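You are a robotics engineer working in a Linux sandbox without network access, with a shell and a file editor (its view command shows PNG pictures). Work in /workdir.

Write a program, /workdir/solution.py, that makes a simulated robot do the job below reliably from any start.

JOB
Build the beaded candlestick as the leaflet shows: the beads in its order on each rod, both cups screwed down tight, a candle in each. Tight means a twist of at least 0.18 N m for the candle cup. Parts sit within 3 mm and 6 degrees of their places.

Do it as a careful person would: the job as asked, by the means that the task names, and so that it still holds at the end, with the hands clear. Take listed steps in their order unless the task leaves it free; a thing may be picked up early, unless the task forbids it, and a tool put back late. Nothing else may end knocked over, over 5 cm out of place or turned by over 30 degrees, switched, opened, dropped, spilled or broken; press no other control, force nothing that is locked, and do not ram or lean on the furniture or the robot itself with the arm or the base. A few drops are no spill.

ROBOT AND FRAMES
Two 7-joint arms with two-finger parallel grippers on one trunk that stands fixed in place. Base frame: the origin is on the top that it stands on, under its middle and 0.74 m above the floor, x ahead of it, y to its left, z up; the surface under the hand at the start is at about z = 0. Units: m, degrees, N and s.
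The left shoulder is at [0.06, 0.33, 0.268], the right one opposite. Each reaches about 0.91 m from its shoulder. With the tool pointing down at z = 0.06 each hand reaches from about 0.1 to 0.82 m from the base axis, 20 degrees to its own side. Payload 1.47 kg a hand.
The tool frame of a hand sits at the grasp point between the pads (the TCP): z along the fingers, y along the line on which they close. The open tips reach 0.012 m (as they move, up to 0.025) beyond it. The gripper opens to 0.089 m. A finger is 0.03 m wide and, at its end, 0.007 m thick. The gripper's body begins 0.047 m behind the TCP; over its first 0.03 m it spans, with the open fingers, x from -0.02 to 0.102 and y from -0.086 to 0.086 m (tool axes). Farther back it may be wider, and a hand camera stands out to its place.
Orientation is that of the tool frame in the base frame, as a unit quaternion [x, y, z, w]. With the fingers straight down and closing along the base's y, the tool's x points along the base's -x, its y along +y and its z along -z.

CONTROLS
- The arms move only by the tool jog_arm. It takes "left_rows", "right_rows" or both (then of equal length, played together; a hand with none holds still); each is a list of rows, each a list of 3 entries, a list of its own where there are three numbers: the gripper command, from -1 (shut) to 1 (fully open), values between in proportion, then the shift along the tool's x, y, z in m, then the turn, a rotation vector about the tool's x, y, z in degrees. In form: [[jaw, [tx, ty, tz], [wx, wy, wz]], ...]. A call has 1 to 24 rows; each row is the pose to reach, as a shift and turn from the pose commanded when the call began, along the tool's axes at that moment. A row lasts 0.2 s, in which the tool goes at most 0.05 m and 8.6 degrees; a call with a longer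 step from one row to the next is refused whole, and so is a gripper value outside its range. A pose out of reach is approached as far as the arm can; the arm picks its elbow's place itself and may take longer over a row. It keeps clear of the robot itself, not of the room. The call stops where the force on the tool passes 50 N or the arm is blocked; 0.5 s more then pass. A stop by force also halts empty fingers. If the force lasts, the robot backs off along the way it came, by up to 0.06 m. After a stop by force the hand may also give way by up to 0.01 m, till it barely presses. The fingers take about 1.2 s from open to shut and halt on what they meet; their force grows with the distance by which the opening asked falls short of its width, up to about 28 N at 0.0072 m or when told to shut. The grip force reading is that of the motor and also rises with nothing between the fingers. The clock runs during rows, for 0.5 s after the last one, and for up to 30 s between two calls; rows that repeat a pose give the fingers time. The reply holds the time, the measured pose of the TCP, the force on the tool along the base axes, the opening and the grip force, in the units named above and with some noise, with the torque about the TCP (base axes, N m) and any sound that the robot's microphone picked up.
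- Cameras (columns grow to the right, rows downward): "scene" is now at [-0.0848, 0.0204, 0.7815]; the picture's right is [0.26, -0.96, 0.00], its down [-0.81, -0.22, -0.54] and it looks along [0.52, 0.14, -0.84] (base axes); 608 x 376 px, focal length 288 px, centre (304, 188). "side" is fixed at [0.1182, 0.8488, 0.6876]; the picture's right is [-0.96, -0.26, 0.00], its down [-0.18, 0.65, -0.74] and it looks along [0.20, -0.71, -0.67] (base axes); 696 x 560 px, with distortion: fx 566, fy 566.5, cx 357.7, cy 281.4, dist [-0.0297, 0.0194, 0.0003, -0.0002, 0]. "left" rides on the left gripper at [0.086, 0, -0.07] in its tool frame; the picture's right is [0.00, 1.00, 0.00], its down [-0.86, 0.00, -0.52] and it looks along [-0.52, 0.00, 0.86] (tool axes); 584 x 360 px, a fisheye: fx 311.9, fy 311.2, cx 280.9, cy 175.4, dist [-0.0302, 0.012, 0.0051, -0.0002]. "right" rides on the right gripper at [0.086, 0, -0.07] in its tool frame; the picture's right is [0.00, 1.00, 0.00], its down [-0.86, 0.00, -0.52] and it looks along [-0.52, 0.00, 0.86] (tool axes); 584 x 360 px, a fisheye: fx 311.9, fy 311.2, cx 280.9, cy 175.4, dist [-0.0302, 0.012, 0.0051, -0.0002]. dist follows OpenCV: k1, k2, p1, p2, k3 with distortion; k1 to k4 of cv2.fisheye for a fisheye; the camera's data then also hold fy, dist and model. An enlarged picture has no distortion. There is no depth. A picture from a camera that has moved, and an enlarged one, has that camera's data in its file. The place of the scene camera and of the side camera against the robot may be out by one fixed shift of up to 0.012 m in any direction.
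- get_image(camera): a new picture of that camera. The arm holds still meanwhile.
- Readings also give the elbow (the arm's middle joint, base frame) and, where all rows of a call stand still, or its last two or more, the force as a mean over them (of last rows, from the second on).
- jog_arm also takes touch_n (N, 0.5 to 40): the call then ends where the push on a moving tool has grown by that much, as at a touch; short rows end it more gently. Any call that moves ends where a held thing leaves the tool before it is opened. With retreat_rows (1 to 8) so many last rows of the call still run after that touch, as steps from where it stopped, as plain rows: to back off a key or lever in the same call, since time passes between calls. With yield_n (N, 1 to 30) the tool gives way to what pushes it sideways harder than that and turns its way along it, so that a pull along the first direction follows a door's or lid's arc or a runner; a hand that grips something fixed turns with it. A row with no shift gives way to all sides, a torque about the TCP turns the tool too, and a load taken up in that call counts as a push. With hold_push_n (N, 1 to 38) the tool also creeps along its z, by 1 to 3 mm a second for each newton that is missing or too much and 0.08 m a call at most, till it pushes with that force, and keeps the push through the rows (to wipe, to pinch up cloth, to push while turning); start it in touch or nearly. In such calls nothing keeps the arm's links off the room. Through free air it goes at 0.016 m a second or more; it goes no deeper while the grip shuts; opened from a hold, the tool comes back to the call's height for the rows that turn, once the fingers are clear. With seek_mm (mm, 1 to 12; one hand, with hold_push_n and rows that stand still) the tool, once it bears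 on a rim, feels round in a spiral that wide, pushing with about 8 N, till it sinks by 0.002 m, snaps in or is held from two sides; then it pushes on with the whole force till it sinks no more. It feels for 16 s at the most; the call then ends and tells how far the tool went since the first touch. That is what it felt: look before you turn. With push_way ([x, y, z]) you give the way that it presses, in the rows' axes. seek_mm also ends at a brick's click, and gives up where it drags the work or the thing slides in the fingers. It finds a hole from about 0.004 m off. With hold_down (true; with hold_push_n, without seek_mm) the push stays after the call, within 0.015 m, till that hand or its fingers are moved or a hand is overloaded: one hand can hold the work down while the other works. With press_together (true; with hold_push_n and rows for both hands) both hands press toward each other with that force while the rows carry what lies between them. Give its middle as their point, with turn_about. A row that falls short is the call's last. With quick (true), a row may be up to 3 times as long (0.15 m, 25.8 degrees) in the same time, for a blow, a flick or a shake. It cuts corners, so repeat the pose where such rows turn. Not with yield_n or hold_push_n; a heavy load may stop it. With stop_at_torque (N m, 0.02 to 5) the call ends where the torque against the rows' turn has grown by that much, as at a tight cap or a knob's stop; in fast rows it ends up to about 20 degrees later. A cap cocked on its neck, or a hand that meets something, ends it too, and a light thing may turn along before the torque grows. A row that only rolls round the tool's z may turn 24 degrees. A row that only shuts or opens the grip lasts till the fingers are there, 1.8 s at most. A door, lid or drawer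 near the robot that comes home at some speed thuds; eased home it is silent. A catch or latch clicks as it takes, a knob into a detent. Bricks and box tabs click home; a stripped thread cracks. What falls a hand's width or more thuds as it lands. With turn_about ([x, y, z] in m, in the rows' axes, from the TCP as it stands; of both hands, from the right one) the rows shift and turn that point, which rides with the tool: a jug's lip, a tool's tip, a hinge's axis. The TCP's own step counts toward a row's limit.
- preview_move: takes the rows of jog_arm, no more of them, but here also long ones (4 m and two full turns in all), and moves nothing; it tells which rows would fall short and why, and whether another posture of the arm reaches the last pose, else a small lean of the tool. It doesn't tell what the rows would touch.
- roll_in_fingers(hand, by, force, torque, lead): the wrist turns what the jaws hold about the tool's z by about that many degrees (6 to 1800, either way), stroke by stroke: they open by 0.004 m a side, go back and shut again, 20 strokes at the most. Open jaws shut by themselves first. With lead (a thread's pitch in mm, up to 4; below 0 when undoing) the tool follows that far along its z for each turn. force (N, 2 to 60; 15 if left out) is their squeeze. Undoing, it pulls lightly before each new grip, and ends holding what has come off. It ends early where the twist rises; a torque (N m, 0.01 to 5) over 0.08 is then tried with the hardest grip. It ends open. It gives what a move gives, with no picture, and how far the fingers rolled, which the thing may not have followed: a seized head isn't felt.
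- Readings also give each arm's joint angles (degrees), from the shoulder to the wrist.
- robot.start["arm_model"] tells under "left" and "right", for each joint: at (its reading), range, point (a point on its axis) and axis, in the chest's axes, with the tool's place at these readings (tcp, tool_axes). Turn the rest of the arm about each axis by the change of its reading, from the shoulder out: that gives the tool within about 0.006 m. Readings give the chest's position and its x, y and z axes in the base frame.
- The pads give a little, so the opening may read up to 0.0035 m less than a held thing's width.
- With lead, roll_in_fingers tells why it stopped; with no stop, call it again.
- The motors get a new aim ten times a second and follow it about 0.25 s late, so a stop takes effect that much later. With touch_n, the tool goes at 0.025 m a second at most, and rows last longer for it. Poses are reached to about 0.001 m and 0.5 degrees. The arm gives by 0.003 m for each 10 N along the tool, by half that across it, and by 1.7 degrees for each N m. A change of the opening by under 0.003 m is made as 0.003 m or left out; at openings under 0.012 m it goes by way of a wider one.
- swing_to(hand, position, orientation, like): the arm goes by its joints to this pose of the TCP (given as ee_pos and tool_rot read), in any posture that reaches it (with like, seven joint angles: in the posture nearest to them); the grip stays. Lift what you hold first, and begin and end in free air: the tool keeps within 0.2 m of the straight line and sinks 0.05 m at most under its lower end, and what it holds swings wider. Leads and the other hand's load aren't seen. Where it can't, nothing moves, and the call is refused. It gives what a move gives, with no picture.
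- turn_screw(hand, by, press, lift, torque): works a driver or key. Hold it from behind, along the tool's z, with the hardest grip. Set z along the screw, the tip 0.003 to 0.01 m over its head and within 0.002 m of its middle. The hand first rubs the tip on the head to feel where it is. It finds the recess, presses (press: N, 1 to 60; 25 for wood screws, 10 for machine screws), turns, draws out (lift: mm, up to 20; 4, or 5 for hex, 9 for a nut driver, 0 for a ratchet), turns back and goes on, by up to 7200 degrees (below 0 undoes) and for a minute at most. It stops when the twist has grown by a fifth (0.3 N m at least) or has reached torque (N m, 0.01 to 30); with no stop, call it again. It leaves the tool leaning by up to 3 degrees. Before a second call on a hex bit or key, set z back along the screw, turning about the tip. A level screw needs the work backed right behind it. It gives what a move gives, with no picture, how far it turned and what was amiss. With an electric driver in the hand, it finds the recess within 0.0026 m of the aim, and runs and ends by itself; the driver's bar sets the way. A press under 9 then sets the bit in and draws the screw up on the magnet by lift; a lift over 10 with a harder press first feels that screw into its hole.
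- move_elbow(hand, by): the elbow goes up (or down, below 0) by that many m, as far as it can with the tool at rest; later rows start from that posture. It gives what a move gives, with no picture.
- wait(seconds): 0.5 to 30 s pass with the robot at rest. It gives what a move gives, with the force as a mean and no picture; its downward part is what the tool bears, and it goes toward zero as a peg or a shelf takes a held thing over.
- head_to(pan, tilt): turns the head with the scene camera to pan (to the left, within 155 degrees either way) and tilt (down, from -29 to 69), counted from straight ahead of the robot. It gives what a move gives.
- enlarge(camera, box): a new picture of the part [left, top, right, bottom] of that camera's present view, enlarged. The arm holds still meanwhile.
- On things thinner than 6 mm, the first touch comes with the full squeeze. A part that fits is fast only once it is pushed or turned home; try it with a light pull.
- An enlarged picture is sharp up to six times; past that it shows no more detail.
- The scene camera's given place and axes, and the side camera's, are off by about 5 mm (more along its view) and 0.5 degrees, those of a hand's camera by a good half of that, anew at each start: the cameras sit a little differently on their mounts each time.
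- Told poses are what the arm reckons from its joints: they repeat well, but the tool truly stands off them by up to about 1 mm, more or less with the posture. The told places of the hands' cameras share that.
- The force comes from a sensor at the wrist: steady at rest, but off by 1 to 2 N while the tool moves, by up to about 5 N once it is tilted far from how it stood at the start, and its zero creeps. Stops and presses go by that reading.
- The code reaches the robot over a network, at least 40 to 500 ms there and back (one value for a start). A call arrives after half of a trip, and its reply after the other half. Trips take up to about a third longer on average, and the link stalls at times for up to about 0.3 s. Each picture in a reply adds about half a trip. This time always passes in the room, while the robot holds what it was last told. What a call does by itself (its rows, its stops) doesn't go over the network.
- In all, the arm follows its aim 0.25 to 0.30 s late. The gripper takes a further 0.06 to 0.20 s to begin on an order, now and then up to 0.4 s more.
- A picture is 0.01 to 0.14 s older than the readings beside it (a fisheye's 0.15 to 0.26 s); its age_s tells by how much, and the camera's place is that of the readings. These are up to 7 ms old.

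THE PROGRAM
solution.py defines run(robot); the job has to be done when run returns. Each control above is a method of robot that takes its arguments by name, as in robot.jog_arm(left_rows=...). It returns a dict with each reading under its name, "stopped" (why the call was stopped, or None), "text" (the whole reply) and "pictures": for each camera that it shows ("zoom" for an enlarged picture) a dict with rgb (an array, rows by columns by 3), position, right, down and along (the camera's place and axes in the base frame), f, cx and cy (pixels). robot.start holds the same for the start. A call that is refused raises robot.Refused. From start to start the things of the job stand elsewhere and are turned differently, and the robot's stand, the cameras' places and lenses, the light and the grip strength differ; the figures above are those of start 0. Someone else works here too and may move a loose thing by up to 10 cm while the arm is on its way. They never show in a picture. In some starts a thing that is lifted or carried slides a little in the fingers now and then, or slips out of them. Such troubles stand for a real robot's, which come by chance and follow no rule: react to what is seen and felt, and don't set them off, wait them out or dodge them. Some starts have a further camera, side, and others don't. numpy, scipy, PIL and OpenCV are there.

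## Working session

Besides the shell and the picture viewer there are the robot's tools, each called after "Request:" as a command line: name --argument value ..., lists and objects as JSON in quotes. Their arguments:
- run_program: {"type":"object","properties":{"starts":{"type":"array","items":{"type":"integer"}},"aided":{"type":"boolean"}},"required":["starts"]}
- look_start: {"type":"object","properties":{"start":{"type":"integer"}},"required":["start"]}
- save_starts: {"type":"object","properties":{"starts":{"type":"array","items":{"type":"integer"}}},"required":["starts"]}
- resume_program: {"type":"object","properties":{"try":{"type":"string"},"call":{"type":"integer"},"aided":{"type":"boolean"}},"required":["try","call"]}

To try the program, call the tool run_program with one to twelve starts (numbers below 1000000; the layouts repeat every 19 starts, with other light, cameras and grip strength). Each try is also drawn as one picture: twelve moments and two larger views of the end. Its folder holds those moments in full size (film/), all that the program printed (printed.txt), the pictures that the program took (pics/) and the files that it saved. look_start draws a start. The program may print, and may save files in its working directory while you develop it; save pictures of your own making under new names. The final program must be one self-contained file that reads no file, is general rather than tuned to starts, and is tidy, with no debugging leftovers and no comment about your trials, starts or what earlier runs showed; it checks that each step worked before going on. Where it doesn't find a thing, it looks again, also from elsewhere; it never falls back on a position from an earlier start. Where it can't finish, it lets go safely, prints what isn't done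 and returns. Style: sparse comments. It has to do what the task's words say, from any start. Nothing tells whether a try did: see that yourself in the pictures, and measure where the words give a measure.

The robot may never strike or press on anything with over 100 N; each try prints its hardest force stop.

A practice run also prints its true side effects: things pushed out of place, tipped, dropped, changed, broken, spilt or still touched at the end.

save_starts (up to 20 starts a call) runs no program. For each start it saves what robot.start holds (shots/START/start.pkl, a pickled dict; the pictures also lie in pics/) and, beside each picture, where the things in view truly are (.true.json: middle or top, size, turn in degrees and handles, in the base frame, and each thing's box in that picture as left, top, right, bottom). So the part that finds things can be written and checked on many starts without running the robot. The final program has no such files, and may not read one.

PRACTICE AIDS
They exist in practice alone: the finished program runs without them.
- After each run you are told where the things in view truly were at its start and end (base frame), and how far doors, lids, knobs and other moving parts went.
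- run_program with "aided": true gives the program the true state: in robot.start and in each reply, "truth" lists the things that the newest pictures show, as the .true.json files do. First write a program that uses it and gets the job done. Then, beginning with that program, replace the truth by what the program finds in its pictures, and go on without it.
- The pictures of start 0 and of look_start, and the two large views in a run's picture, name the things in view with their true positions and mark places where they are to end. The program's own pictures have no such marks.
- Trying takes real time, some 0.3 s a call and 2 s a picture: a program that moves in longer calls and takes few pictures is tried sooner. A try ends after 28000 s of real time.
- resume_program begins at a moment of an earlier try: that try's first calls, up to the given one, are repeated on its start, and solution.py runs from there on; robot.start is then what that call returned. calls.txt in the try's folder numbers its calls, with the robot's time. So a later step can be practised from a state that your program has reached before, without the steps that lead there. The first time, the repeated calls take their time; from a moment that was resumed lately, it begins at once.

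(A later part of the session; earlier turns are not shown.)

```bash
cd /workdir; cat src/30_view.py src/40_shapes.py
```

```text
# ---------------------------------------------------------------- pictures

MOUNT_AT = np.array([0.0864, 0.0, -0.0703])
MOUNT_AXES = unit([[0, 1, 0], [-0.856, 0, -0.517], [-0.517, 0, 0.856]])
FISHEYE_SIZE = (584, 360)


def sample(image, uv, nearest=False):
    flat = np.clip(uv, -9, 9999).astype(np.float32).reshape(-1, 2)
    count = len(flat)
    grid = np.concatenate([flat, np.zeros((-count % 512 or 512, 2), np.float32)]).reshape(-1, 512, 2)
    values = cv2.remap(image, grid, None, cv2.INTER_NEAREST if nearest else cv2.INTER_LINEAR)
    return values.reshape(grid.shape[0] * 512, -1)[:count].reshape(uv.shape[:-1] + image.shape[2:])


def tones(rgb):
    """Log brightness, redness and yellowness."""
    r, g, b = np.moveaxis(np.log(np.asarray(rgb, np.float32) + 10), -1, 0)
    return np.stack([(r + g + b) / 3, r - g, g - b], -1)


class View:
    """An enlarged picture with its camera; offset is the camera's true shift and turn in its own axes."""

    def __init__(self, picture, offset=np.zeros(6)):
        self.picture = picture
        self.rgb = np.ascontiguousarray(picture["rgb"])
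        self.f, self.middle = picture["f"], np.array([picture["cx"], picture["cy"]])
        self.told_at = np.array(picture["position"], float)
        self.told_axes = Rotation.from_matrix([picture["right"], picture["down"], picture["along"]]).as_matrix()
        self.tool_axes = Rotation.from_matrix(self.told_axes.T @ MOUNT_AXES).as_matrix()
        self.tool_at = self.told_at - self.tool_axes @ MOUNT_AT
        self.open = np.ones(self.rgb.shape[:2], np.uint8)
        self.grey = np.array([np.median(tones(self.rgb[::8, ::8])[..., 0]), 0.03, 0.04])
        self.cache = {}
        self.correct(offset)

    def correct(self, offset):
        self.at = self.told_at + offset[:3] @ self.told_axes
        self.axes = Rotation.from_rotvec(offset[3:]).as_matrix().T @ self.told_axes

    def in_hand(self, hide=True):
        """The same picture with its camera placed in the tool's frame."""
        view = copy.copy(self)
        view.at, view.axes = (self.at - self.tool_at) @ self.tool_axes, self.axes @ self.tool_axes
        view.open = self.open if hide else np.ones_like(self.open)
        return view

    def without(self, local):
        """The same picture with the hull of some points of the tool's frame hidden."""
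        view = copy.copy(self)
        view.open = self.open.copy()
        view.hide(self.tool_at + local @ self.tool_axes.T)
        return view

    def project(self, points):
        c = (points - self.at) @ self.axes.T
        return self.middle + self.f * c[..., :2] / np.maximum(c[..., 2:], 1e-4)

    def ray(self, uv):
        xy = (np.asarray(uv, float) - self.middle) / self.f
        return unit(np.concatenate([xy, np.ones(xy.shape[:-1] + (1,))], -1) @ self.axes)

    def on_level(self, uv, z):
        ray = self.ray(uv)
        return self.at + ray * (z - self.at[2]) / ray[..., 2:]

    def scale(self, point):
        """Pixels for each metre at a point."""
        return self.f / max((point - self.at) @ self.axes[2], 0.02)

    def shows(self, points):
        return sample(self.open, self.project(points), True) > 0

    def hide(self, points):
        ahead = (points - self.at) @ self.axes[2] > 0.015
        if ahead.sum() > 2:
            hull = cv2.convexHull(np.clip(self.project(points[ahead]), -2e4, 2e4).astype(np.int32))
            cv2.fillConvexPoly(self.open, hull, 0)

    def hide_balls(self, balls):
        shell = unit(np.array([(x, y, z) for x in (-1, 0, 1) for y in (-1, 0, 1) for z in (-1, 0, 1) if x or y or z]))
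        for ball in balls:
            if np.linalg.norm(ball[:3] - self.at) > ball[3] + 0.03:
                self.hide(ball[:3] + 1.05 * ball[3] * shell)

    def hide_room(self, room):
        side, rise = (0, room.LEAFLET_HALF + 0.004, 0), room.LEAFLET_RISE
        corners = np.array([np.multiply(s, side) + c for s in (1, -1) for c in ((-0.004, 0, 0), rise, rise * (1.1, 0, 0))])
        solids = [room.leaflet + corners @ about(2, room.leaflet_yaw).T,
                  np.array([(x, room.side_wall + 0.01, z) for x in (-0.1, 0.8) for z in (0, 0.5)]),
                  np.array([(room.back_wall - 0.01, y, z) for y in (-0.6, 0.9) for z in (0, 0.5)])]
        for solid in solids:
            self.hide(np.linspace(solid[:, None], solid, 24).reshape(-1, 3))

    def hide_hand(self, width, margin=0.0007):
        for middle, half in list(zip(*hand_boxes(width)))[:11]:
            self.hide(self.tool_at + (middle + CORNERS * (half + margin)) @ self.tool_axes.T)

    def tones(self, blur):
        if ("tones", blur) not in self.cache:
            self.cache["tones", blur] = cv2.GaussianBlur(tones(self.rgb), (0, 0), blur)
        return self.cache["tones", blur]

    def contrast(self, blur):
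        """The colour gradient's structure tensor, scaled to the height of a step."""
        if ("contrast", blur) not in self.cache:
            image = cv2.GaussianBlur(tones(self.rgb), (0, 0), blur) * np.float32([1, 1.3, 1]) * 2.5 * math.hypot(blur, 1)
            gx, gy = (cv2.Sobel(image, -1, *order, scale=1 / 8) for order in ((1, 0), (0, 1)))
            self.cache["contrast", blur] = np.dstack([(gx * gx).sum(2), (gx * gy).sum(2), (gy * gy).sum(2)])
        return self.cache["contrast", blur]

    def normals(self, points, ways):
        uv = self.project(points)
        along = unit(self.project(points + 1e-4 * ways) - uv)
        return uv, along[..., ::-1] * (-1, 1)

    def edge(self, uv, normal, blur):
        """How strong an edge lies across the normals at these pixels."""
        xx, xy, yy = np.moveaxis(sample(self.contrast(blur), uv), -1, 0)
        nx, ny = np.float32(normal[..., 0]), np.float32(normal[..., 1])
        across = np.maximum(xx * nx * nx + 2 * xy * nx * ny + yy * ny * ny, 0)
        return np.maximum(np.sqrt(across) - np.sqrt(np.maximum(xx + yy - across, 0)), 0)

    def blur_for(self, point, size):
        return min((1.0, 1.5, 2.2, 3.3, 5.0, 7.5, 11.0), key=lambda b: abs(math.log(b / (size * self.scale(point)))))


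def edge_support(views, outline_for, size):
    """For n guesses, the mean edge strength (0 to 1) along their outlines, and how many views' worth of them show."""
    total, seen = 0.0, 0.0
    for view in views:
        points, ways = outline_for(view)
        uv, normal = view.normals(points, ways)
        strength = view.edge(uv, normal, view.blur_for(points.reshape(-1, 3)[0], size))
        shown = sample(view.open, uv, True)
        total = total + (shown * strength ** 2 / (strength ** 2 + 0.12 ** 2)).mean(-1)
        seen = seen + shown.mean(-1)
    return total / (seen + 0.15), seen


def nearest_edges(view, points, ways, reach):
    """Pixels, normals, signed steps to the best edge within reach (m), and the trust in each."""
    uv, normal = view.normals(points, ways)
    middle = points.mean(0)
    blur = view.blur_for(middle, reach / 4)
    pixels = max(reach * view.scale(middle), 2.0)
    steps = np.linspace(-pixels, pixels, 2 * int(min(1.5 * pixels / blur, 12)) + 5)
    line = uv[:, None] + steps[:, None] * normal[:, None]
    strength = view.edge(line, normal[:, None], blur)
    peak = (strength[:, 1:-1] >= strength[:, :-2]) & (strength[:, 1:-1] >= strength[:, 2:])
    trust = strength[:, 1:-1] ** 2 / (strength[:, 1:-1] ** 2 + 0.1 ** 2) * peak
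    best = (trust * strength[:, 1:-1] ** 0.15 * np.exp(-(steps[1:-1] / pixels) ** 2)).argmax(1)
    rows = np.arange(len(uv))
    a, b, c = (strength[rows, best + k] for k in range(3))
    step = steps[best + 1] + np.clip((c - a) / np.maximum(4 * b - 2 * a - 2 * c, 1e-6), -1, 1) * (steps[1] - steps[0])
    shown = sample(view.open, line, True)[rows, best + 1] * sample(view.open, uv, True)
    return uv, normal, step, trust[rows, best] * shown


class Fit:
    """The pose near at, R in which outline_for(view, at, R) lies on the views' edges.

    spread is the expected error of the shift (m) and turn (radians) along frame's axes, slack how far each view may
    be off across and along its sight, and reaches how far each round looks for edges. The search begins at start.
    share is how much of the outline found an edge.
    """

    def __init__(self, views, outline_for, at, R, spread, reaches, slack=(1e-5, 1e-5), frame=np.eye(3), start=None):
        self.at, self.R = at if start is None else start, R
        views = [view for view in views if view.shows(outline_for(view, self.at, R)[0]).any()] or views[:1]
        spread = np.r_[spread, np.tile((slack[0], slack[0], slack[1]), len(views))]
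        sights = [frame_on(unit(at - view.at)) for view in views]
        x = np.r_[(self.at - at) @ frame, np.zeros(len(spread) - 3)]
        for reach in reaches:
            rows, misses, trusts, seen = [], [], [], 0
            for k, view in enumerate(views):
                points, ways = outline_for(view, self.at, self.R)
                lever, own = points - self.at, slice(6 + 3 * k, 9 + 3 * k)
                points = points + sights[k] @ x[own]
                uv, normal, step, trust = nearest_edges(view, points, ways, reach)
                depth = np.maximum((points - view.at) @ view.axes[2], 0.02)[:, None]
                across = normal @ view.axes[:2]
                across = across - view.axes[2] * (across * (points - view.at)).sum(1)[:, None] / depth
                row = np.zeros((len(uv), len(x)))
                row[:, :6], row[:, own] = np.hstack([across @ frame, np.cross(lever, across) @ frame]), across @ sights[k]
                noise = np.maximum(reach / 2.5, 0.7 * depth / view.f)
                rows.append(row / noise)
                misses.append(step * (depth / noise)[:, 0] / view.f)
                trusts.append(trust)
                seen += sample(view.open, uv, True).sum()
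            A, miss, trust = np.vstack(rows), np.concatenate(misses), np.concatenate(trusts)
            weight = trust / (1 + miss ** 2)
            for _ in range(4):
                H = A.T @ (A * weight[:, None]) + np.diag(spread ** -2.0)
                change = np.linalg.solve(H, A.T @ (weight * miss) - x / spread ** 2)
                weight = trust / (1 + (miss - A @ change) ** 2) ** 2
            x = x + change
            self.at, self.R = at + frame @ x[:3], Rotation.from_rotvec(frame @ x[3:6]).as_matrix() @ R
        self.share = (trust * (np.abs(miss - A @ change) < 1.3)).sum() / (seen + 10)
        self.error = np.sqrt(np.diag(np.linalg.inv(H))[:6])
        self.shifts = [(view, sight @ x[6 + 3 * k:9 + 3 * k]) for k, (view, sight) in enumerate(zip(views, sights))]


def segments(ends, spacing):
    """Points along line segments, and the segments' directions."""
    counts = [int(np.linalg.norm(b - a) / spacing) + 2 for a, b in ends]
    return (np.vstack([np.linspace(a, b, n) for (a, b), n in zip(ends, counts)]),
            np.repeat(unit(ends[:, 1] - ends[:, 0]), counts, 0))


def finger_outline(width):
    """Edges of both fingers that stand out against the table, in the tool's frame."""
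    edges = 0.001 * np.array([
        [(-11, 0, -1.05), (10, 0, -1.05)], [(-14.7, 0, -5), (-14.7, 0, -34)], [(13.8, 3, 0.15), (13.8, 6, 0.15)],
        [(15.77, 6.92, -3), (15.77, 6.92, -9)], [(7.8, 13.86, -13), (7.8, 13.86, -26)],
    ]) + (0, width / 2, tip_reach(width))
    return segments(np.vstack([edges, edges * (1, -1, 1)]), 0.0012)


def mount_error(views):
    """How a hand's camera truly sits on its mount, from pictures of the fingers; and the share of edges found."""
    views = [view.in_hand(hide=False) for view in views]
    shifts = np.mgrid[-0.007:0.0071:0.0007, -0.007:0.0071:0.0007, -0.012:0.0121:0.002].reshape(3, -1).T @ MOUNT_AXES

    def placed(view, at, R):
        points, ways = finger_outline(view.width)
        return at + (points - MOUNT_AT) @ R.T, ways @ R.T

    support, _ = edge_support(views, lambda view: placed(view, MOUNT_AT + shifts[:, None], np.eye(3)), 0.0005)
    fit = Fit(views, placed, MOUNT_AT + shifts[support.argmax()], np.eye(3), [0.003] * 3 + [0.004] * 3,
              (0.0015, 0.001, 0.0006, 0.0004, 0.0003))
    turn = Rotation.from_matrix(fit.R.T).as_rotvec()
    return np.r_[MOUNT_AXES @ fit.R.T @ (MOUNT_AT - fit.at), MOUNT_AXES @ turn], fit.share


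# ---------------------------------------------------------------- shapes

def circles(rings, count):
    """Points round the z axis for each (radius, height), and their directions."""
    angle = (np.arange(count) + 0.5) * 2 * np.pi / count
    r, z = np.reshape(rings, (-1, 2)).T[:, :, None]
    c, s = np.cos(angle) + 0 * r, np.sin(angle) + 0 * r
    return np.stack([r * c, r * s, z + 0 * c], -1).reshape(-1, 3), np.stack([-s, c, 0 * c], -1).reshape(-1, 3)


class Shape:
    """A turned thing. Each list holds (radius, height) in mm from its middle: the outer wall as convex pieces
    from the bottom up, the inner wall from the top down, and the edges that show as rings."""

    POINTS = 64

    def __init__(self, pieces, inner, rims, goes_on=False):
        self.goes_on = goes_on
        self.pieces = [0.001 * np.array(piece, float) for piece in pieces]
        self.rims = 0.001 * np.array(rims, float)
        self.outer = np.vstack(self.pieces)
        self.radius, (self.bottom, self.top) = self.outer[:, 0].max(), self.outer[[0, -1], 1]
        self.size = np.linalg.norm(self.outer, axis=1).max()
        self.solid = np.zeros((1200, 300), np.uint8)
        profile = np.vstack([self.outer, 0.001 * np.array(inner, float)])
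        cv2.fillPoly(self.solid, [np.round(self.cell(*profile.T)).astype(np.int32)], 1)
        self.solid = cv2.erode(self.solid, np.ones((3, 3), np.uint8))
        self.tables, self.hull = {}, circles(self.outer, 16)[0]
        wall = np.vstack([(0, self.bottom), self.outer, (0, self.top)])
        run = np.r_[0, np.cumsum(np.linalg.norm(np.diff(wall, axis=0), axis=1))]
        rings = np.stack([np.interp(np.arange(0.002, run[-1], 0.004), run, v) for v in wall.T], 1)
        self.skin = np.vstack([circles(ring, int(ring[0] * 2 * np.pi / 0.005) + 1)[0] for ring in rings])

    @staticmethod
    def cell(r, z):
        return np.stack([r * 1e4, z * 1e4 + 600], -1)

    def seen_from(self, eye):
        """Evenly spread points and directions of the edges that show from a place, and their whole length."""
        sight = frame_on(unit(eye))

        def flat(points):
            c = (points - eye) @ sight
            return c[:, :2] * np.linalg.norm(eye) / -c[:, 2:]

        points, ways = [], []
        for piece in self.pieces:
            cloud = circles(piece, 72)[0]
            loop = cloud[cv2.convexHull(np.float32(flat(cloud)), returnPoints=False).ravel()]
            loop = np.vstack([loop, loop[:1]])
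            run = np.r_[0, np.cumsum(np.linalg.norm(np.diff(flat(loop), axis=0), axis=1))]
            line = np.stack([np.interp(np.arange(0, run[-1], 0.0007), run, v) for v in loop.T], 1)
            points.append(line)
            ways.append(unit(np.roll(line, -1, 0) - np.roll(line, 1, 0)))
        for rim in self.rims:
            ring, way = circles(rim, int(rim[0] * 2 * np.pi / 0.0007) + 4)
            apart = np.linalg.norm(flat(ring)[:, None] - flat(np.vstack(points)), axis=2).min(1) > 0.0007
            points.append(ring[apart])
            ways.append(way[apart])
        points, ways = np.vstack(points), np.vstack(ways)
        ray = points[:, None] + unit(eye - points)[:, None] * np.geomspace(0.0006, 2 * self.size, 30)[:, None]
        shown = ~sample(self.solid, self.cell(np.hypot(ray[..., 0], ray[..., 1]), ray[..., 2]), True).any(1)
        shown &= ~(self.goes_on & (points[:, 2] < self.bottom + 1e-5))
        points, ways = points[shown], ways[shown]
        run = np.cumsum(np.linalg.norm(flat(points + 0.0007 * ways) - flat(points), axis=1))
        pick = np.searchsorted(run, (np.arange(self.POINTS) + 0.5) * run[-1] / self.POINTS)
        return points[pick], ways[pick], run[-1]

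    def edges(self, view, at, axis):
        """Points, directions and whole length of the edges in a view, for one or many poses."""
        sight = view.at - at
        distance = min((0.12, 0.2, 0.4), key=lambda d: abs(d - np.linalg.norm(sight.reshape(-1, 3)[0])))
        if distance not in self.tables:
            table = [self.seen_from(distance * np.array([math.sin(e), 0, math.cos(e)]))
                     for e in np.radians(np.arange(1.5, 180, 3))]
            self.tables[distance] = [np.array(column) for column in zip(*table)]
        row = np.degrees(np.arccos(np.clip((unit(sight) * axis).sum(-1), -1, 1))) // 3
        y = unit(np.cross(axis, sight + 1e-7))
        R = np.stack(np.broadcast_arrays(np.cross(y, axis), y, axis), -2)
        points, ways, length = (column[np.minimum(row, 59).astype(int)] for column in self.tables[distance])
        return at[..., None, :] + points @ R, ways @ R, length

    def outline(self, view, at, R):
        return self.edges(view, at, R[:, 2])[:2]

    def depth_below(self, axis):
        """How far the lowest point lies under the middle."""
        up = axis[..., 2:]
        return (self.outer[:, 0] * np.sqrt(np.maximum(1 - up ** 2, 0)) - self.outer[:, 1] * up).max(-1)


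class Kind(Shape):
    """A sort of part: how many there are, and the ranges of its brightness, redness, yellowness and goldness."""

    def __init__(self, name, count, colour, *profile):
        super().__init__(*profile)
        self.name, self.count, self.colour = name, count, np.array(colour, np.float32)
        self.height, self.is_bead = -2 * self.bottom, name.endswith("bead")


def bead(radius, height, bulge, shoulder):
    t, end = np.sin(np.linspace(-np.pi / 2, np.pi / 2, 15)), height / 2
    hole = [(4.55, end), (3.45, end - 1.1), (3.45, 1.1 - end), (4.55, -end)]
    return [np.stack([radius - bulge * t ** 2 - shoulder * t ** 8, t * end], 1)], hole, hole


ANY = (-9, 9)
BRASS = [ANY, (-0.15, 0.6), ANY, (0.45, 9)]
SPACER = Kind("spacer bead", 4, [(-9, -0.5), (-0.25, 0.35), (-9, 0.35), ANY], *bead(9.45, 12, 1.0, 0.3))
ROUND = Kind("round bead", 3, [ANY, (-9, -0.3), ANY, ANY], *bead(13.75, 24, 4.6, 1.0))
DISC = Kind("disc bead", 3, [(-0.4, 9), (-0.2, 0.2), (-9, 0.2), ANY], *bead(12.9, 12, 2.15, 0.65))
BARREL = Kind("barrel bead", 2, [ANY, (0.38, 9), (0.5, 9), ANY], *bead(11.9, 28, 2.5, 0.3))
SMALL = Kind("small bead", 2, [ANY, (0.5, 9), ANY, (-9, -0.4)], *bead(11.35, 19, 3.2, 0.8))
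DISH = Kind("dish", 2, BRASS, [[(9, -5), (24, -1), (27.5, 5)]], [(25.9, 5), (23, 0), (3.55, 0), (3.55, -5)],
            [(27.5, 5), (25.9, 5), (23, 0), (3.55, 0), (3.55, -5), (9, -5)])
CUP = Kind("cup", 2, BRASS, [[(9, -17.6), (9, -8.3)], [(9, -8.3), (13.35, -3.6), (13.35, 17.6)]],
           [(12.1, 17.6), (11, 16.2), (11, -2.6), (0, -2.6), (0, -8), (3, -8), (3, -17.6)],
           [(13.35, 17.6), (12.1, 17.6), (11, 16.2), (11, -2.6), (13.35, -3.6), (9, -17.6), (3, -17.6)])
CANDLE = Kind("candle", 2, [ANY, (-0.15, 0.38), ANY, (0.27, 0.5)],
              [[(10.5, -37.5), (10.5, 30), (2, 37.5)], [(0.6, 37.5), (0.6, 43.5)]], [(0, 43.5), (0, -37.5)],
              [(10.5, -37.5)])
KINDS = (ROUND, SMALL, BARREL, SPACER, DISC, DISH, CUP, CANDLE)
ROD_ENDS = [Shape([[(2.87, -bare), (2.87, -1.4), (1.95, 0)]], [(0, 0), (0, -bare)], [(1.95, 0), (2.87, -1.4)], goes_on=True)
            for bare in (22, 11, 6)]
```

```bash
cd /workdir; cat src/45_find.py; for f in build.sh rec.py common.py e.py wj.py lg.sh src.py t13.py t9.py ed.py; do echo "== $f"; cat dev/$f; done
```

```text
# ---------------------------------------------------------------- finding things

BOARD_HALF, BOARD_TOP = (0.095, 0.13), 0.009
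PLATE_HALF, PLATE_TOP = (0.09, 0.0375), 0.014
CELL = 0.0025
TABLE = np.moveaxis(np.mgrid[0.02:0.62:CELL, -0.5:0.74:CELL, 0:1][..., 0], 0, -1)


def grid(span, step):
    """Level shifts up to a span."""
    count = int(span / step)
    return step * np.mgrid[-count:count + 1, -count:count + 1, 0:1].reshape(3, -1).T


def wall_place(views, across, along, axis):
    """Where the grey top gives way to a warmer wall, or None."""
    points = np.zeros((len(across), len(along), 3))
    points[..., axis], points[..., 1 - axis] = across[:, None], along
    values = np.hstack([np.where(v.shows(points), sample(v.tones(1.0), v.project(points))[..., 1:].sum(-1), np.nan)
                        for v in views])
    known = np.isfinite(values).sum(1) > 8
    if known.sum() < 24:
        return None
    rise = np.convolve(np.nanmedian(values[known], 1), np.repeat([1, -1], 10) / 10, "valid")
    return across[known][rise.argmax() + 10] if rise.max() > 0.03 else None


def side_wall(views):
    return wall_place(views, np.arange(-0.38, -0.68, -0.002), np.arange(0.2, 0.55, 0.004), 1)


def back_wall(views, side):
    return wall_place(views, np.arange(0.5, 0.86, 0.002), np.r_[side + 0.05:side + 0.36:0.004, 0.56:0.72:0.004], 0)


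def find_leaflet(views, near, span, step):
    """The middle and yaw of the leaflet's front edge, by the paper being brighter than what lies round it."""
    side, rise = np.array([0, Room.LEAFLET_HALF, 0]), 0.6 * Room.LEAFLET_RISE
    points, ways = segments(np.array([(side + rise, side), (side, -side), (-side, rise - side)]), 0.012)
    inward = 0.8 * step * np.cross(unit(np.cross(rise, side)), ways)
    shifts = np.mgrid[-span[0]:span[0]:step, -span[1]:span[1]:step, 0:1].reshape(3, -1).T
    views = [view for view in views if view.shows(near + points).any()]
    found = []
    for yaw in np.radians(np.arange(-8, 8.1, 1.0)):
        pairs = near + shifts[:, None, None] + np.array([points + inward, points - inward]) @ about(2, yaw).T
        total, seen = 0.0, 8
        for view in views:
            shown, bright = view.shows(pairs).all(1), sample(view.tones(1.5), view.project(pairs))[..., 0]
            total, seen = total + (shown * np.tanh(5 * (bright[:, 0] - bright[:, 1]))).sum(1), seen + shown.sum(1)
        score = total / seen - 1.2 * np.linalg.norm(shifts, axis=1) - 0.3 * abs(yaw)
        found.append((score.max(), near + shifts[score.argmax()], yaw))
    return max(found, key=lambda guess: guess[0])[1:]


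def level_map(views, z, value):
    """The mean over the views of value(view, points) on the table's grid at heights z, and how many views show each cell."""
    points = TABLE + np.multiply.outer(z + 0 * TABLE[..., 0], UP)
    total, seen = np.zeros(TABLE.shape[:2], complex), np.zeros(TABLE.shape[:2])
    for view in views:
        shown = view.shows(points)
        if shown.any():
            total[shown] += value(view, points[shown])
            seen += shown
    return total / np.maximum(seen, 1), seen


def slab_guesses(views, half, top, taken, count):
    """The best places for a flat box's outline, by edges that don't belong to the slabs already taken."""
    def lines(view, points):
        blur = view.blur_for(view.at * (1, 1, 0), 0.001)
        strengths = [view.edge(*view.normals(points, about(2, a)[:, 0]), blur) for a in np.arange(4) * np.pi / 4]
        field = np.dot(np.transpose(strengths), (1, 1j, -1, -1j))
        return field / (np.abs(field) + 0.06)

    field, _ = level_map(views, top, lines)
    for slab in taken:
        field[slab.outside(TABLE) < 0.006] = 0
    reach = int(np.hypot(*half) / CELL) + 2
    yaws, scores = np.radians(np.arange(-90, 90, 2.0)), []
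    for yaw in yaws:
        points, ways = Slab((0, 0), yaw, half, top).rim(CELL / 2)
        kernel = np.zeros((2 * reach + 1,) * 2, np.float32)
        np.add.at(kernel, tuple(np.round(points[:, :2] / CELL).astype(int).T + reach), np.round((ways @ about(2, yaw))[:, 0] ** 2) * 2 - 1)
        scores.append(cv2.filter2D(np.float32((field * np.exp(-2j * yaw)).real), -1, kernel / len(points), borderType=cv2.BORDER_CONSTANT))
    scores, slabs = np.array(scores), []
    for _ in range(count):
        k, i, j = np.unravel_index(scores.argmax(), scores.shape)
        slabs.append(fit_slab(views, Slab(TABLE[i, j, :2], yaws[k], half, top), (0.003, 0.002, 0.0012)))
        slabs[-1].score = scores[k, i, j]
        scores[:, slabs[-1].outside(TABLE) < 0.6 * min(half)] = 0
    return slabs


def fit_slab(views, slab, reaches):
    points, ways = Slab((0, 0), 0, slab.half, slab.top).rim(0.004)

    def outline(view, at, R):
        rim = at + points @ R.T
        facing = (np.cross(ways, UP) @ R.T * (view.at - rim)).sum(1) > 0
        return rim - np.outer(facing, slab.top * UP), ways @ R.T

    fit = Fit(views, outline, np.r_[slab.middle, 0], about(2, slab.yaw), (0.004, 0.004, 1e-4, 1e-4, 1e-4, 0.04),
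              reaches, (0.0005, 0.001))
    return Slab(fit.at[:2], math.atan2(fit.R[1, 0], fit.R[0, 0]), slab.half, slab.top)


def ground(slabs, points):
    """The height of what lies under the points."""
    return np.max([0 * points[..., 0]] + [slab.top * (slab.outside(points) < 0) for slab in slabs], 0)


def directions(tilts, step):
    """Unit vectors at the given tilts from the vertical, about a step apart (degrees)."""
    found = []
    for tilt in np.radians(tilts):
        yaws = np.linspace(0, 2 * np.pi, max(round(360 * math.sin(tilt) / step), 1), endpoint=False)
        found.append(about(2, yaws) @ (math.sin(tilt), 0, math.cos(tilt)))
    return np.vstack(found)


def likely_axes(kind):
    if kind.is_bead:
        axes = directions((0, 45, 90), 40)
        return axes[(axes[:, 2] > 0.1) | (axes[:, 1] > -0.01)]
    return {DISH: directions((0, 24, 180), 18), CUP: directions((0, 90, 180), 24), CANDLE: directions((0, 90), 10)}[kind]


def all_axes(kind):
    if kind.is_bead:
        axes = directions(np.arange(0, 91, 18), 20)
        return axes[(axes[:, 2] > 0.1) | (axes[:, 1] > -0.01)]
    if kind is DISH:
        return directions((0, 10, 20, 30, 160, 180), 11)
    return directions((0, 20, 65, 78, 90, 102, 115, 180), 14) if kind is CUP else directions((0, 8, 80, 90, 100), 8)


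def resting_height(kind, slabs, at, axis):
    skin = kind.skin @ frame_on(axis).T
    skin = skin[skin[:, 2] < skin[:, 2].min() + 0.014]
    lowest = skin[skin[:, 2].argmin()] * (1, 1, 0) - kind.depth_below(axis) * UP
    skin = np.vstack([lowest, skin[::len(skin) // 60 + 1]])
    return (ground(slabs, at[..., None, :] + skin) - skin[:, 2]).max(-1)


def colour_match(kind, view, points):
    tone = sample(view.tones(2.2), view.project(points)) - view.grey
    tone = np.concatenate([tone, tone[..., 2:] - tone[..., 1:2]], -1)
    inside = np.minimum(tone - kind.colour[:, 0], kind.colour[:, 1] - tone) / (0.3, 0.1, 0.1, 0.08)
    return np.clip(inside.min(-1) + 0.5, 0, 1)


def colour_share(kind, views, at, axis):
    """How much of a part's body has its kind's colour."""
    heights = np.linspace(kind.bottom, -kind.bottom, 7)[1:-1]
    radii = 0.72 * np.interp(heights, *kind.outer.T[::-1])
    points = at + circles(np.column_stack([radii, heights]), 10)[0] @ frame_on(axis).T
    return (sum((colour_match(kind, view, points) * view.shows(points)).sum() for view in views)
            / (sum(view.shows(points).sum() for view in views) + 5))


def pose_scores(shape, views, at, axes, size):
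    """For n poses, the length of outline that lies on edges less that which doesn't, and the share that does."""
    total, found, seen = np.zeros((3, len(at)))
    for view in views:
        half = np.array(view.rgb.shape[1::-1]) / 2
        rows = np.flatnonzero((np.abs(view.project(at) - half) < 1.12 * half).all(1))
        for part in np.array_split(rows, len(rows) // 3000 + 1) if len(rows) else ():
            points, ways, length = shape.edges(view, at[part], axes[part])
            uv, normal = view.normals(points, ways)
            strength, shown = view.edge(uv, normal, view.blur_for(at[part[0]], size)), sample(view.open, uv, True)
            support = (shown * strength / (strength + 0.15)).mean(-1)
            total[part] += length * (support - 0.25 * shown.mean(-1))
            found[part] += support
            seen[part] += shown.mean(-1)
    return total / (seen + 0.5), found / (seen + 0.15)


class Part:
    def __init__(self, kind, at, axis, edges=0.0, colour=0.0):
        self.kind, self.at, self.axis, self.edges, self.colour = kind, at, axis, edges, colour
        self.balls = as_balls(at + kind.skin @ frame_on(axis).T, 0.0005)
        self.failed, self.seen_closely = [], False

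    @property
    def score(self):
        return self.edges * min(self.colour / 0.5, 1) ** 0.7

    def reluctance(self, R):
        """What a grasp costs for being in doubt, or like those that failed."""
        return 0.3 * (not self.seen_closely) + sum(0.4 + 1.5 * (np.trace(R.T @ before) > 2.7) for before in self.failed)


def locate(kind, views, slabs, at, axes, span, near=False):
    """The part that rests near a place, upright or with its axis near one of the given ones."""
    views = [view for view in views if view.shows(at + kind.hull).any()] or views[:1]
    step, slack, height_error = (0.0013, (0.0003, 0.001), 0.0012) if near else (0.0018, (0.0007, 0.004), 0.001)
    shifts, axes = grid(span, step), np.vstack([UP, axes[axes[:, 2] < 0.999]])
    places = np.array([(at + shifts) * (1, 1, 0) + np.outer(resting_height(kind, slabs, at + shifts, axis), UP) for axis in axes])
    coarse, _ = pose_scores(kind, views, places.reshape(-1, 3), np.repeat(axes, len(shifts), 0), step / 2)
    coarse, fits = coarse.reshape(len(axes), -1), []
    for tried in range(min(5 if near else 4, len(axes))):
        k = coarse.max(1).argmax() if tried else 0
        fit = Fit(views, kind.outline, places[k, coarse[k].argmax()], frame_on(axes[k]),
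                  [0.003, 0.003, height_error] + [0.2 if tried else 0.002] * 3, (0.002, 0.0014, 0.001, 0.0007, 0.0005)[:4 + near], slack)
        length = np.mean([kind.edges(view, fit.at, fit.R[:, 2])[2] for view, _ in fit.shifts])
        steady = not tried or not 0.25 < abs(fit.R[2, 2]) < (0.995 if kind is CUP else 2)
        fits.append((length * (fit.share - 0.25 - (0 if steady else 0.04 if near or kind is DISH else 0.1)), fit))
        alike = axes @ axes[k]
        coarse[(np.abs(alike) if kind.is_bead else alike) > (0.97 if kind is DISH or not tried else 0.9)] = -1
    fit = max(fits, key=lambda pair: pair[0])[1]
    axis = fit.R[:, 2]
    if abs(axis[2]) > math.cos(math.radians(9 if kind.is_bead else 3)):
        axis = UP * (1 if kind.is_bead else np.sign(axis[2]))
    shown = max(view.shows(kind.outline(view, fit.at, fit.R)[0]).mean() for view in views)
    return Part(kind, fit.at, axis, fit.share * min(shown + 0.2, 1), colour_share(kind, views, fit.at, axis))


def settled(part, slabs, at):
    """The part at a place, but at its resting height where that is near."""
    rest = resting_height(part.kind, slabs, at, part.axis)
    return Part(part.kind, np.r_[at[:2], rest if abs(rest - at[2]) < 0.003 else at[2]], part.axis, part.edges, part.colour)


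def nearby_axes(kind, axis):
    if kind.is_bead or kind is CUP:
        return all_axes(kind)
    axes = directions((0, 12, 24) if kind is DISH else (0, 7, 14), 10) @ frame_on(axis).T
    return axes if kind is DISH else np.vstack([axes, -axes])


def candidates(kind, views, slabs, free):
    """Possible parts of a kind on the free cells of the table's grid, the most likely first."""
    cells, places, axes, cues = [], [], [], {}
    for axis in likely_axes(kind):
        level = 0.01 if kind.is_bead else round(float(kind.depth_below(axis)), 2)
        if level not in cues:
            cue, _ = level_map(views, ground(slabs, TABLE) + level, lambda view, points: colour_match(kind, view, points))
            cues[level] = cv2.GaussianBlur(cue.real, (0, 0), 0.3 * kind.radius / CELL)
        cue = cues[level] * free
        spots = (cue > 0.22) & (cue > 0.6 * cv2.dilate(cue, np.ones((9, 9))))
        at = TABLE[spots] + np.multiply.outer(ground(slabs, TABLE[spots]) + kind.depth_below(axis), UP)
        cells.append(cue[spots])
        places.append(at)
        axes.append(axis + 0 * at)
    cues, places, axes = (np.concatenate(values) for values in (cells, places, axes))
    length, share = pose_scores(kind, views, places, axes, 0.0012)
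    score = (length + 0.02) * share * np.minimum(cues, 0.6)
    while len(score) and score.max() > 0:
        best = score.argmax()
        yield locate(kind, views, slabs, places[best], nearby_axes(kind, axes[best]), 0.004 if kind.is_bead else 0.0075)
        score[np.linalg.norm((places - places[best])[:, :2], axis=1) < 1.1 * kind.radius] = 0


def overlap(a, b):
    """Whether two parts would take up the same room."""
    cores = [part.at + np.linspace(-1, 1, 7)[:, None] * part.axis * max(part.kind.height / 2 - 0.008, 0) for part in (a, b)]
    apart = np.linalg.norm((cores[0][:, None] - cores[1])[..., :2], axis=2).min()
    return apart < 0.65 * (a.kind.radius + b.kind.radius)


def find_parts(views, slabs, free, wanted):
    """Up to the wanted number of each kind, the surest first."""
    def busy(view, points):
        xx, _, yy = sample(view.contrast(view.blur_for(view.at * (1, 1, 0), 0.0012)), view.project(points)).T
        return (xx + yy) / (xx + yy + 0.15 ** 2)

    edges, _ = level_map(views, ground(slabs, TABLE) + 0.01, busy)
    guesses = []
    for kind, count in wanted.items():
        near_edges = cv2.GaussianBlur(edges.real, (0, 0), 0.7 * kind.radius / CELL) > 0.08
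        sure = []
        for tried, part in enumerate(candidates(kind, views, slabs, free & near_edges) if count else ()):
            guesses.append(part)
            if part.score > 0.55 and not any(overlap(part, known) for known in sure):
                sure.append(part)
            if tried >= count + (1 if len(sure) >= count else 11):
                break
        for part in sure if len(sure) <= count else ():
            free = free & (np.linalg.norm((TABLE - part.at)[..., :2], axis=-1) > kind.radius)
    parts = []
    for part in sorted(guesses, key=lambda part: -part.score):
        if (part.score > 0.2 and sum(p.kind is part.kind for p in parts) < wanted[part.kind]
                and not any(overlap(part, p) for p in parts)):
            parts.append(settled(part, slabs, part.at))
    return parts


def table_tone(views):
    """The bare table's brightness and colour cast in one camera's pictures."""
    points = TABLE[20:180:4, ::4]
    tone = np.vstack([sample(view.tones(1.5), view.project(points))[view.shows(points)] for view in views])
    tone = tone[tone[:, 0] <= max(5.45, np.median(tone[:, 0]))]
    return np.median(tone[tone[:, 2] <= np.median(tone[:, 2])], 0)


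def locate_closely(part, views, slabs):
    """The part as near views show it; where they don't at first, the search is widened."""
    kind = part.kind
    seen = locate(kind, views, slabs, part.at, all_axes(kind), 0.006, near=True)
    if seen.score > 0.5 and np.linalg.norm(seen.at - part.at) < 0.005:
        return seen
    rough = locate(kind, views, slabs, part.at, likely_axes(kind), 0.02)
    again = [locate(kind, views, slabs, guess.at, all_axes(kind), 0.004, near=True) for guess in (seen, rough)]
    return max([seen] + again, key=lambda guess: guess.score)


def locate_held(hold, views):
    """Where a held part sits in the fingers, and the share of its outline found. Its distance is taken as known."""
    kind, views, (at, axis) = hold.kind, [view.in_hand() for view in views], hold.taken
    sight = unit(at - MOUNT_AT)
    frame = np.stack([np.cross((0, 1, 0), sight), (0, 1, 0), sight], 1)
    across, along = np.mgrid[-0.012:0.0121:0.0005, -0.008:0.0081:0.004].reshape(2, -1)
    places = at + np.outer(across, frame[:, 0]) + np.outer(along, sight)
    sideways = (0, -5, 5, -10, 10, -15, 15) if kind.is_bead else (0,)
    axes = np.array([about(1, math.radians(a)) @ unit(axis + (0, math.radians(b), 0))
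                     for b, a in product(sideways, (0, *range(-45, 46, 5)))])
    doubt = np.minimum(angle_between(axes, axis) / hold.play, 4) / 20
    support = pose_scores(kind, views, np.tile(places, (len(axes), 1)), np.repeat(axes, len(places), 0), 0.0004)[1]
    support, fits = support.reshape(len(axes), -1) - 6 * np.abs(across) - 6 * np.abs(along), []
    for k in (0, *np.argsort(doubt / 3 - support.max(1))[:6]):
        i = support[k].argmax()
        fit = Fit(views, kind.outline, places[i], frame_on(axes[k]), (0.001, 0.0005, 1e-5, 0.02, 0.02, 0.02),
                  (0.001, 0.0006, 0.0004, 0.0003), (1e-5, 0.002), frame)
        fits.append((fit.share - doubt[k] - 8 * abs(across[i]), fit.at - along[i] * sight, fit.R[:, 2], fit.share, along[i] + fit.shifts[0][1] @ sight))
    best = max(fits, key=lambda fit: fit[0])
    note("held", "across %.1f along %.1f turn %.0f" % (1000 * (best[1] - at) @ frame[:, 0], 1000 * best[4], angle_between(best[2], axis)), "%.2f vs %.2f" % (best[3], fits[0][3]))
    return best[1:4]


def locate_upright(shape, views, at, span):
    """The fit of an upright shape near a place."""
    shifts, fits = grid(span, 0.0005), []
    support = pose_scores(shape, views, at + shifts, UP + 0 * shifts, 0.0003)[1] - 4 * np.linalg.norm(shifts, axis=1)
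    for _ in range(4):
        shift = shifts[support.argmax()]
        fits.append(Fit(views, shape.outline, at + shift, np.eye(3), (0.002, 0.002, 0.0008, 0.01, 0.01, 0.01),
                        (0.0009, 0.0006, 0.0004, 0.0003), (0.0001, 0.0005)))
        support[np.linalg.norm(shifts - shift, axis=1) < 0.0008] = -1
    return max(fits, key=lambda fit: fit.share - 4 * np.linalg.norm(fit.at - at))
== build.sh
#!/bin/bash
cd /workdir; cat src/*.py dev/rec.py dev/common.py ${1:-dev/e.py} > solution.py; python3 -c "import ast;ast.parse(open('solution.py').read())"
== rec.py

# ---- dev recorder
import pickle, time, sys, traceback
class Rec:
    def __init__(s,robot):
        s.robot=robot; s.start=robot.start; s.Refused=robot.Refused; s.f=open('calls.pkl','wb'); s.n=0; s.last_t=0; s.txt=open('log.txt','w'); s.t0=time.time()
        s.dump('start',{},robot.start)
    def dump(s,name,k,r):
        r=dict(r); r['pictures']={c:{a:(cv2.imencode('.webp',b[...,::-1],[cv2.IMWRITE_WEBP_QUALITY,97])[1].tobytes() if a=='rgb' else b) for a,b in p.items()} for c,p in r.get('pictures',{}).items()}
        pickle.dump((name,k,r),s.f); s.f.flush()
    def __getattr__(s,name):
        def f(**k):
            s.n+=1
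            try: r=getattr(s.robot,name)(**k)
            except s.Refused as e:
                s.dump(name,k,{'refused':str(e)}); note('REFUSED',name,e); raise
            s.dump(name,k,r); s.last_t=r.get('t',s.last_t)
            if r.get('stopped') and 'as was asked' not in r['stopped']: note('stopped',name,r['stopped'][:95])
            if r.get('truth'): s.truth=r['truth']
            for l in r['text'].split('\n'):
                if any(w in l for w in('sound','leant','hear','left the','thud','crack','click')): note('TEXT',l[:200])
            return r
        return f
REC=None
def note(*a):
    if REC: print('[%d %.0fs]'%(REC.n,time.time()-REC.t0),*a,file=REC.txt,flush=True)
    else: print(*a)
np.set_printoptions(precision=4,suppress=True,linewidth=200)
== common.py
_run=run
_enl=Rig.enlarge
def _enlarge(self,camera,box):
    v=_enl(self,camera,box); v.index=REC.n; v.offset=self.offset[camera]; v.hidden=None; return v
Rig.enlarge=_enlarge
_wo=View.without
def _without(self,local):
    v=_wo(self,local); v.hidden=local; return v
View.without=_without
CAP=open('cap.pkl','wb')
def _enc(a):
    if isinstance(a,View): return ('View',a.index,a.offset,a.grey,a.hidden)
    if isinstance(a,Kind): return ('Kind',a.name)
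    if isinstance(a,Shape): return ('Rod',ROD_ENDS.index(a))
    if isinstance(a,(Part,Hold,Slab,Room)): return (type(a).__name__,{k:_enc(b) for k,b in a.__dict__.items() if k not in('balls','failed')})
    if isinstance(a,list): return [_enc(b) for b in a]
    return a
def _cap(name):
    f=globals()[name]
    def g(*a,**k):
        pickle.dump((name,REC.n,_enc(list(a)),k),CAP); CAP.flush(); return f(*a,**k)
    globals()[name]=g
for _n in('locate_closely','locate_held','locate_upright'): _cap(_n)
_read=World.read
def _wread(self,views,held):
    pickle.dump(('read',REC.n,_enc([self.room,views,held,[list(s) for s in self.stand.stacks],list(self.stand.tight)]),{}),CAP)
    _read(self,views,held)
    pickle.dump(('world',REC.n,_enc([self.room,self.boards,list(self.stand.tips),self.parts]),{}),CAP); CAP.flush()
    note('survey tips',self.stand.tips,len(self.parts),'weak',[(p.kind.name,p.at.round(3).tolist(),round(float(p.score),2)) for p in self.parts if p.score<0.4])
World.read=_wread
def run(robot):
    global REC
    REC=Rec(robot)
    try: _run(REC)
    except Exception:
        note(traceback.format_exc()); print(traceback.format_exc()[-600:])
    note('END t',REC.last_t); print('calls',REC.n,'t',REC.last_t,'real %.0f'%(time.time()-REC.t0))
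== e.py

== wj.py
from cap import *
class Fake: Refused=Exception
def job_at(run,call):
    """A Job with the world of the last survey at or before a call (parked arms)."""
    c=Cap(run); f=Fake(); f.start=c.C[0][2]; j=Job(f)
    n,i,a,k=[it for it in c.items if it[0]=='world' and it[1]<=call][-1]; room,boards,tips,parts=c.dec(a)
    rd=[it for it in c.items if it[0]=='read' and it[1]==i][-1][2]
    w=j.world=World(room); w.boards,w.parts=boards,parts; w.stand.tips=tips; w.stand.stacks=tuple(c.dec(rd[3])); w.stand.tight=rd[4]
    def swing(hand,q): j.rig.state={**j.rig.state,hand+'_joint angles':np.degrees(q)}
    j.swing=swing
    for h in('right','left'): j.park(h)
    return j
def set_state(j,run,call):
    C=calls(run); j.rig.state=next(c[2] for c in C[call::-1] if 'left_ee_pos' in c[2]); j.rig.aim={h:j.rig.pose(h) for h in HANDS}
def terms(self,q,boxes):
    origins, axes = link_frames(self.hand, q); balls = arm_balls(self.hand, origins, axes)
    moving, far = balls[:, BALL_LINK >= 1], balls[:, BALL_LINK >= 3]
    d=dict(room=(self.room.gap(moving[..., :3])-moving[...,3]).min(1)-.01,table=(moving[..., 2]-0.04-moving[..., 3]).min(1)-0.01,foreign=ball_gaps(moving, self.foreign) - 0.01,robot=ball_gaps(far, self.robot),tall=ball_gaps(far, self.tall) - 0.015,
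      fold=ball_gaps(balls[:, BALL_LINK >= 4], balls[:, BALL_LINK <= 1]),hand=boxes_to_balls(origins[6], axes[6], OPEN_HAND, balls[:, BALL_LINK <= 3]) - 0.01)
    return {k:round(1000*float(v[0])) for k,v in d.items() if v[0]<0.03}
class Free:
    def __init__(s,h): s.hand=h
    def arm_gap(s,q,b): return np.ones(len(q))
== lg.sh
#!/usr/bin/env python3
import sys,re
run=sys.argv[1]; a=int(sys.argv[2]) if len(sys.argv)>2 else 0; b=int(sys.argv[3]) if len(sys.argv)>3 else 99999; pat=sys.argv[4] if len(sys.argv)>4 else ''
def short(m):
    x=float(m.group(0)); return ('%.1f'%x if abs(x)>=1.5 else '%.3f'%x).rstrip('0').rstrip('.').replace('0.','.',1) if abs(x)<1 else '%.1f'%x
for l in open(f'/workdir/runs/{run}/log.txt'):
    m=re.match(r'\[(\d+) ',l)
    if m and not a<=int(m.group(1))<=b or not re.search(pat,l): continue
    l=re.sub(r'-?\d+\.\d{3,}',short,l.rstrip()).replace(' bead',''); l=re.sub(' +',' ',l).replace('[ ','[').replace(' ]',']')
    print(re.sub(r'^\[(\d+) \d+s\]',r'\1',l)[:220])
== src.py
import glob,sys
sys.path.insert(0,'/workdir/dev')
for _f in sorted(glob.glob('/workdir/src/*.py')): exec(compile(open(_f).read(),_f,'exec'))
import pickle,time
def note(*a): pass
from mont import mont
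from truth import truth
np.set_printoptions(precision=4,suppress=True,linewidth=200)
def calls(run):
    out=[]
    with open(f'/workdir/runs/{run}/calls.pkl','rb') as f:
        while True:
            try: out.append(pickle.load(f))
            except EOFError: return out
def decode(p):
    p=dict(p); p['rgb']=cv2.imdecode(np.frombuffer(p['rgb'],np.uint8),1)[...,::-1].copy(); return p
def views_of(run,offsets=None):
    """(call index, camera, box, View, state) for each enlarge of a recorded run."""
    class Fake:
        Refused=Exception
    C=calls(run); f=Fake(); f.start=C[0][2]; rig=Rig(f); out=[]
    if offsets: rig.offset.update(offsets)
    for i,(n,k,r) in enumerate(C):
        if 'left_ee_pos' in r: rig.state=r
        if n=='enlarge' and 'refused' not in r:
            f.enlarge=lambda **kk: {'pictures':{'zoom':decode(r['pictures']['zoom'])}}
            v=rig.enlarge(k['camera'],k['box']); v.index=i; v.box=k['box']; v.state=rig.state; out.append(v)
    return out
def ortho(views,x0,x1,y0,y1,res,z):
    X,Y=np.meshgrid(np.arange(x1,x0,-res),np.arange(y1,y0,-res),indexing='ij'); P=np.stack([X,Y,0*X+z],-1)
    best=np.full(X.shape,-1.); img=np.zeros(X.shape+(3,),np.uint8)
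    for v in views:
        w=np.where(v.shows(P),unit(v.at-P)[...,2],-2); m=w>best; img[m]=sample(v.rgb,v.project(P))[m]; best=np.maximum(best,w)
    return img[...,::-1].copy()
== t13.py
"""aim statistics against truth"""
import sys,re; sys.path.insert(0,'/workdir/dev')
from src import *
rows=[]
for run in sys.argv[1:]:
    C=calls(run); L=open(f'/workdir/runs/{run}/log.txt').read().split('\n'); first=False; out=[]
    for l in L:
        m=re.match(r'\[(\d+) \d+s\] (\w+) (.*)',l)
        if not m: continue
        i,w,rest=int(m[1]),m[2],m[3]
        if w=='grasp': kind=rest.split()[0]
        if w=='aim': first=True; mouth=np.array(re.search(r'mouth \[(.*?)\]',rest)[1].split(),float); hold=np.array(re.search(r'hold \[(.*?)\]',rest)[1].split(),float)/1000
        if w=='enter' and first:
            first=False; ok=rest.startswith('False'); k,r=C[i-1][1:]
            hand='left' if 'left_rows' in k else 'right'
            p=np.array(r[hand+'_ee_pos']); R=Rotation.from_quat(r[hand+'_tool_rot']).as_matrix()
            T=[t for t in r['truth'] if kind in t['name'] and np.linalg.norm(t['centre']-p)<0.035]; B=[t for t in r['truth'] if 'base' in t['name']]
            if not T or not B or kind=='candle': continue
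            t=min(T,key=lambda t:np.linalg.norm(t['centre']-p)); b=B[0]; y=np.radians(b['yaw'])
            tips=[np.array(b['centre'][:2])+s*0.05*np.array([np.cos(y),np.sin(y)]) for s in(1,-1)]
            tip=min(tips,key=lambda x:np.linalg.norm(x-mouth[:2]))
            e=(t['centre'][:2]-tip)-((p+R@hold)[:2]-mouth[:2]); u=-R[:2,1]@np.array([[0,1],[-1,0]]); u=unit(u); u*=np.sign(u@-(R@(MOUNT_AT-hold))[:2])
            out.append((e@u*1000,e@unit(R[:2,1])*1000,ok,hand=='left',R[2,2],t['tilt']))
    o=np.array(out); rows+=out
    for h in(1,0):
        q=o[o[:,3]==h]
        if len(q): print(run,'LR'[1-h],len(q),'ok',int(q[:,2].sum()),'along',q[:,0].mean().round(2),q[:,0].std().round(2),'across',q[:,1].mean().round(2),q[:,1].std().round(2))
o=np.array(rows); print('all',len(o),o[:,2].mean(),o[:,:2].mean(0),o[:,:2].std(0))
for lo,hi in((-1.1,-.95),(-.95,-.8),(-.8,0)):
    q=o[(o[:,4]>lo)&(o[:,4]<hi)]; print(lo,hi,len(q),q[:,2].mean(),q[:,:2].mean(0),q[:,:2].std(0))
== t9.py
from sv import *
class Fake:
    Refused=Exception
def job_for(s):
    f=Fake(); f.start=calls(f'015_start{s}')[0][2]; j=Job(f); j.world=load_world(s)
    def swing(hand,q):
        o,a=link_frames(hand,q); j.rig.state={**j.rig.state,hand+'_joint angles':np.degrees(q)}
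    j.swing=swing
    for h in('right','left'): j.park(h)
    return j
if __name__=='__main__':
  for s in map(int,sys.argv[1:]):
    j=job_for(s); st=j.world.stand; line=''; T0=time.time()
    steps=[r for i in range(10) for r in(0,1) if i<len(LEAFLET_ORDER[r])]+[1,0]
    for rod in steps:
        kind=(LEAFLET_ORDER[rod]+(CANDLE,))[len(st.stacks[rod])]; t0=time.time()
        parts=[p for p in j.world.parts if p.kind is kind]
        b=j.choose(parts,rod)
        if not b: line+=' | %s NONE %s %.0fs'%(kind.name[:4],[(p.at,p.axis) for p in parts],time.time()-t0); st.stacks[rod].append(kind); j.world.parts.remove(parts[0]); continue
        g,d=b; pl=Placer(st,rod,j.spaces(),j.near()); o=pl.plan(d.hand,g.hold)
        lean=np.degrees(np.arctan2(g.hold.axis[0],-g.hold.axis[2])); fall=(o.low+o.R@g.hold.bottom)[2]-pl.seat
        line+=' | %s %s %.1f t%.0f f%.0f%s %.0fs'%(kind.name[:4],d.hand[0],g.cost,-lean,fall*1000,'' if d.high[2]-d.low[2]>0.15 else ' LOW',time.time()-t0)
        j.world.parts.remove(g.part); st.stacks[rod].append(kind)
        if kind is CUP:
            t0=time.time()
            try: ov,pr=j.plan_screwing(rod); line+=' [%s %.1f %.1f %.0fs]'%(ov.hand[0],ov.cost,pr.cost,time.time()-t0)
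            except Trouble as e: line+=' [FAIL]'
            st.tight[rod]=True
    print(s,'%.0fs'%(time.time()-T0),line,flush=True)
== ed.py
def sub(f,a,b):
    f='/workdir/'+f; s=open(f).read(); assert s.count(a)==1,(f,a,s.count(a)); open(f,'w').write(s.replace(a,b))
def between(f,a,b,new):
    """replace from the start of a up to the start of b (None = end)"""
    f='/workdir/'+f; s=open(f).read(); assert s.count(a)==1,(f,a,s.count(a)); i=s.index(a); j=len(s) if b is None else s.index(b,i+1); open(f,'w').write(s[:i]+new+s[j:])
```

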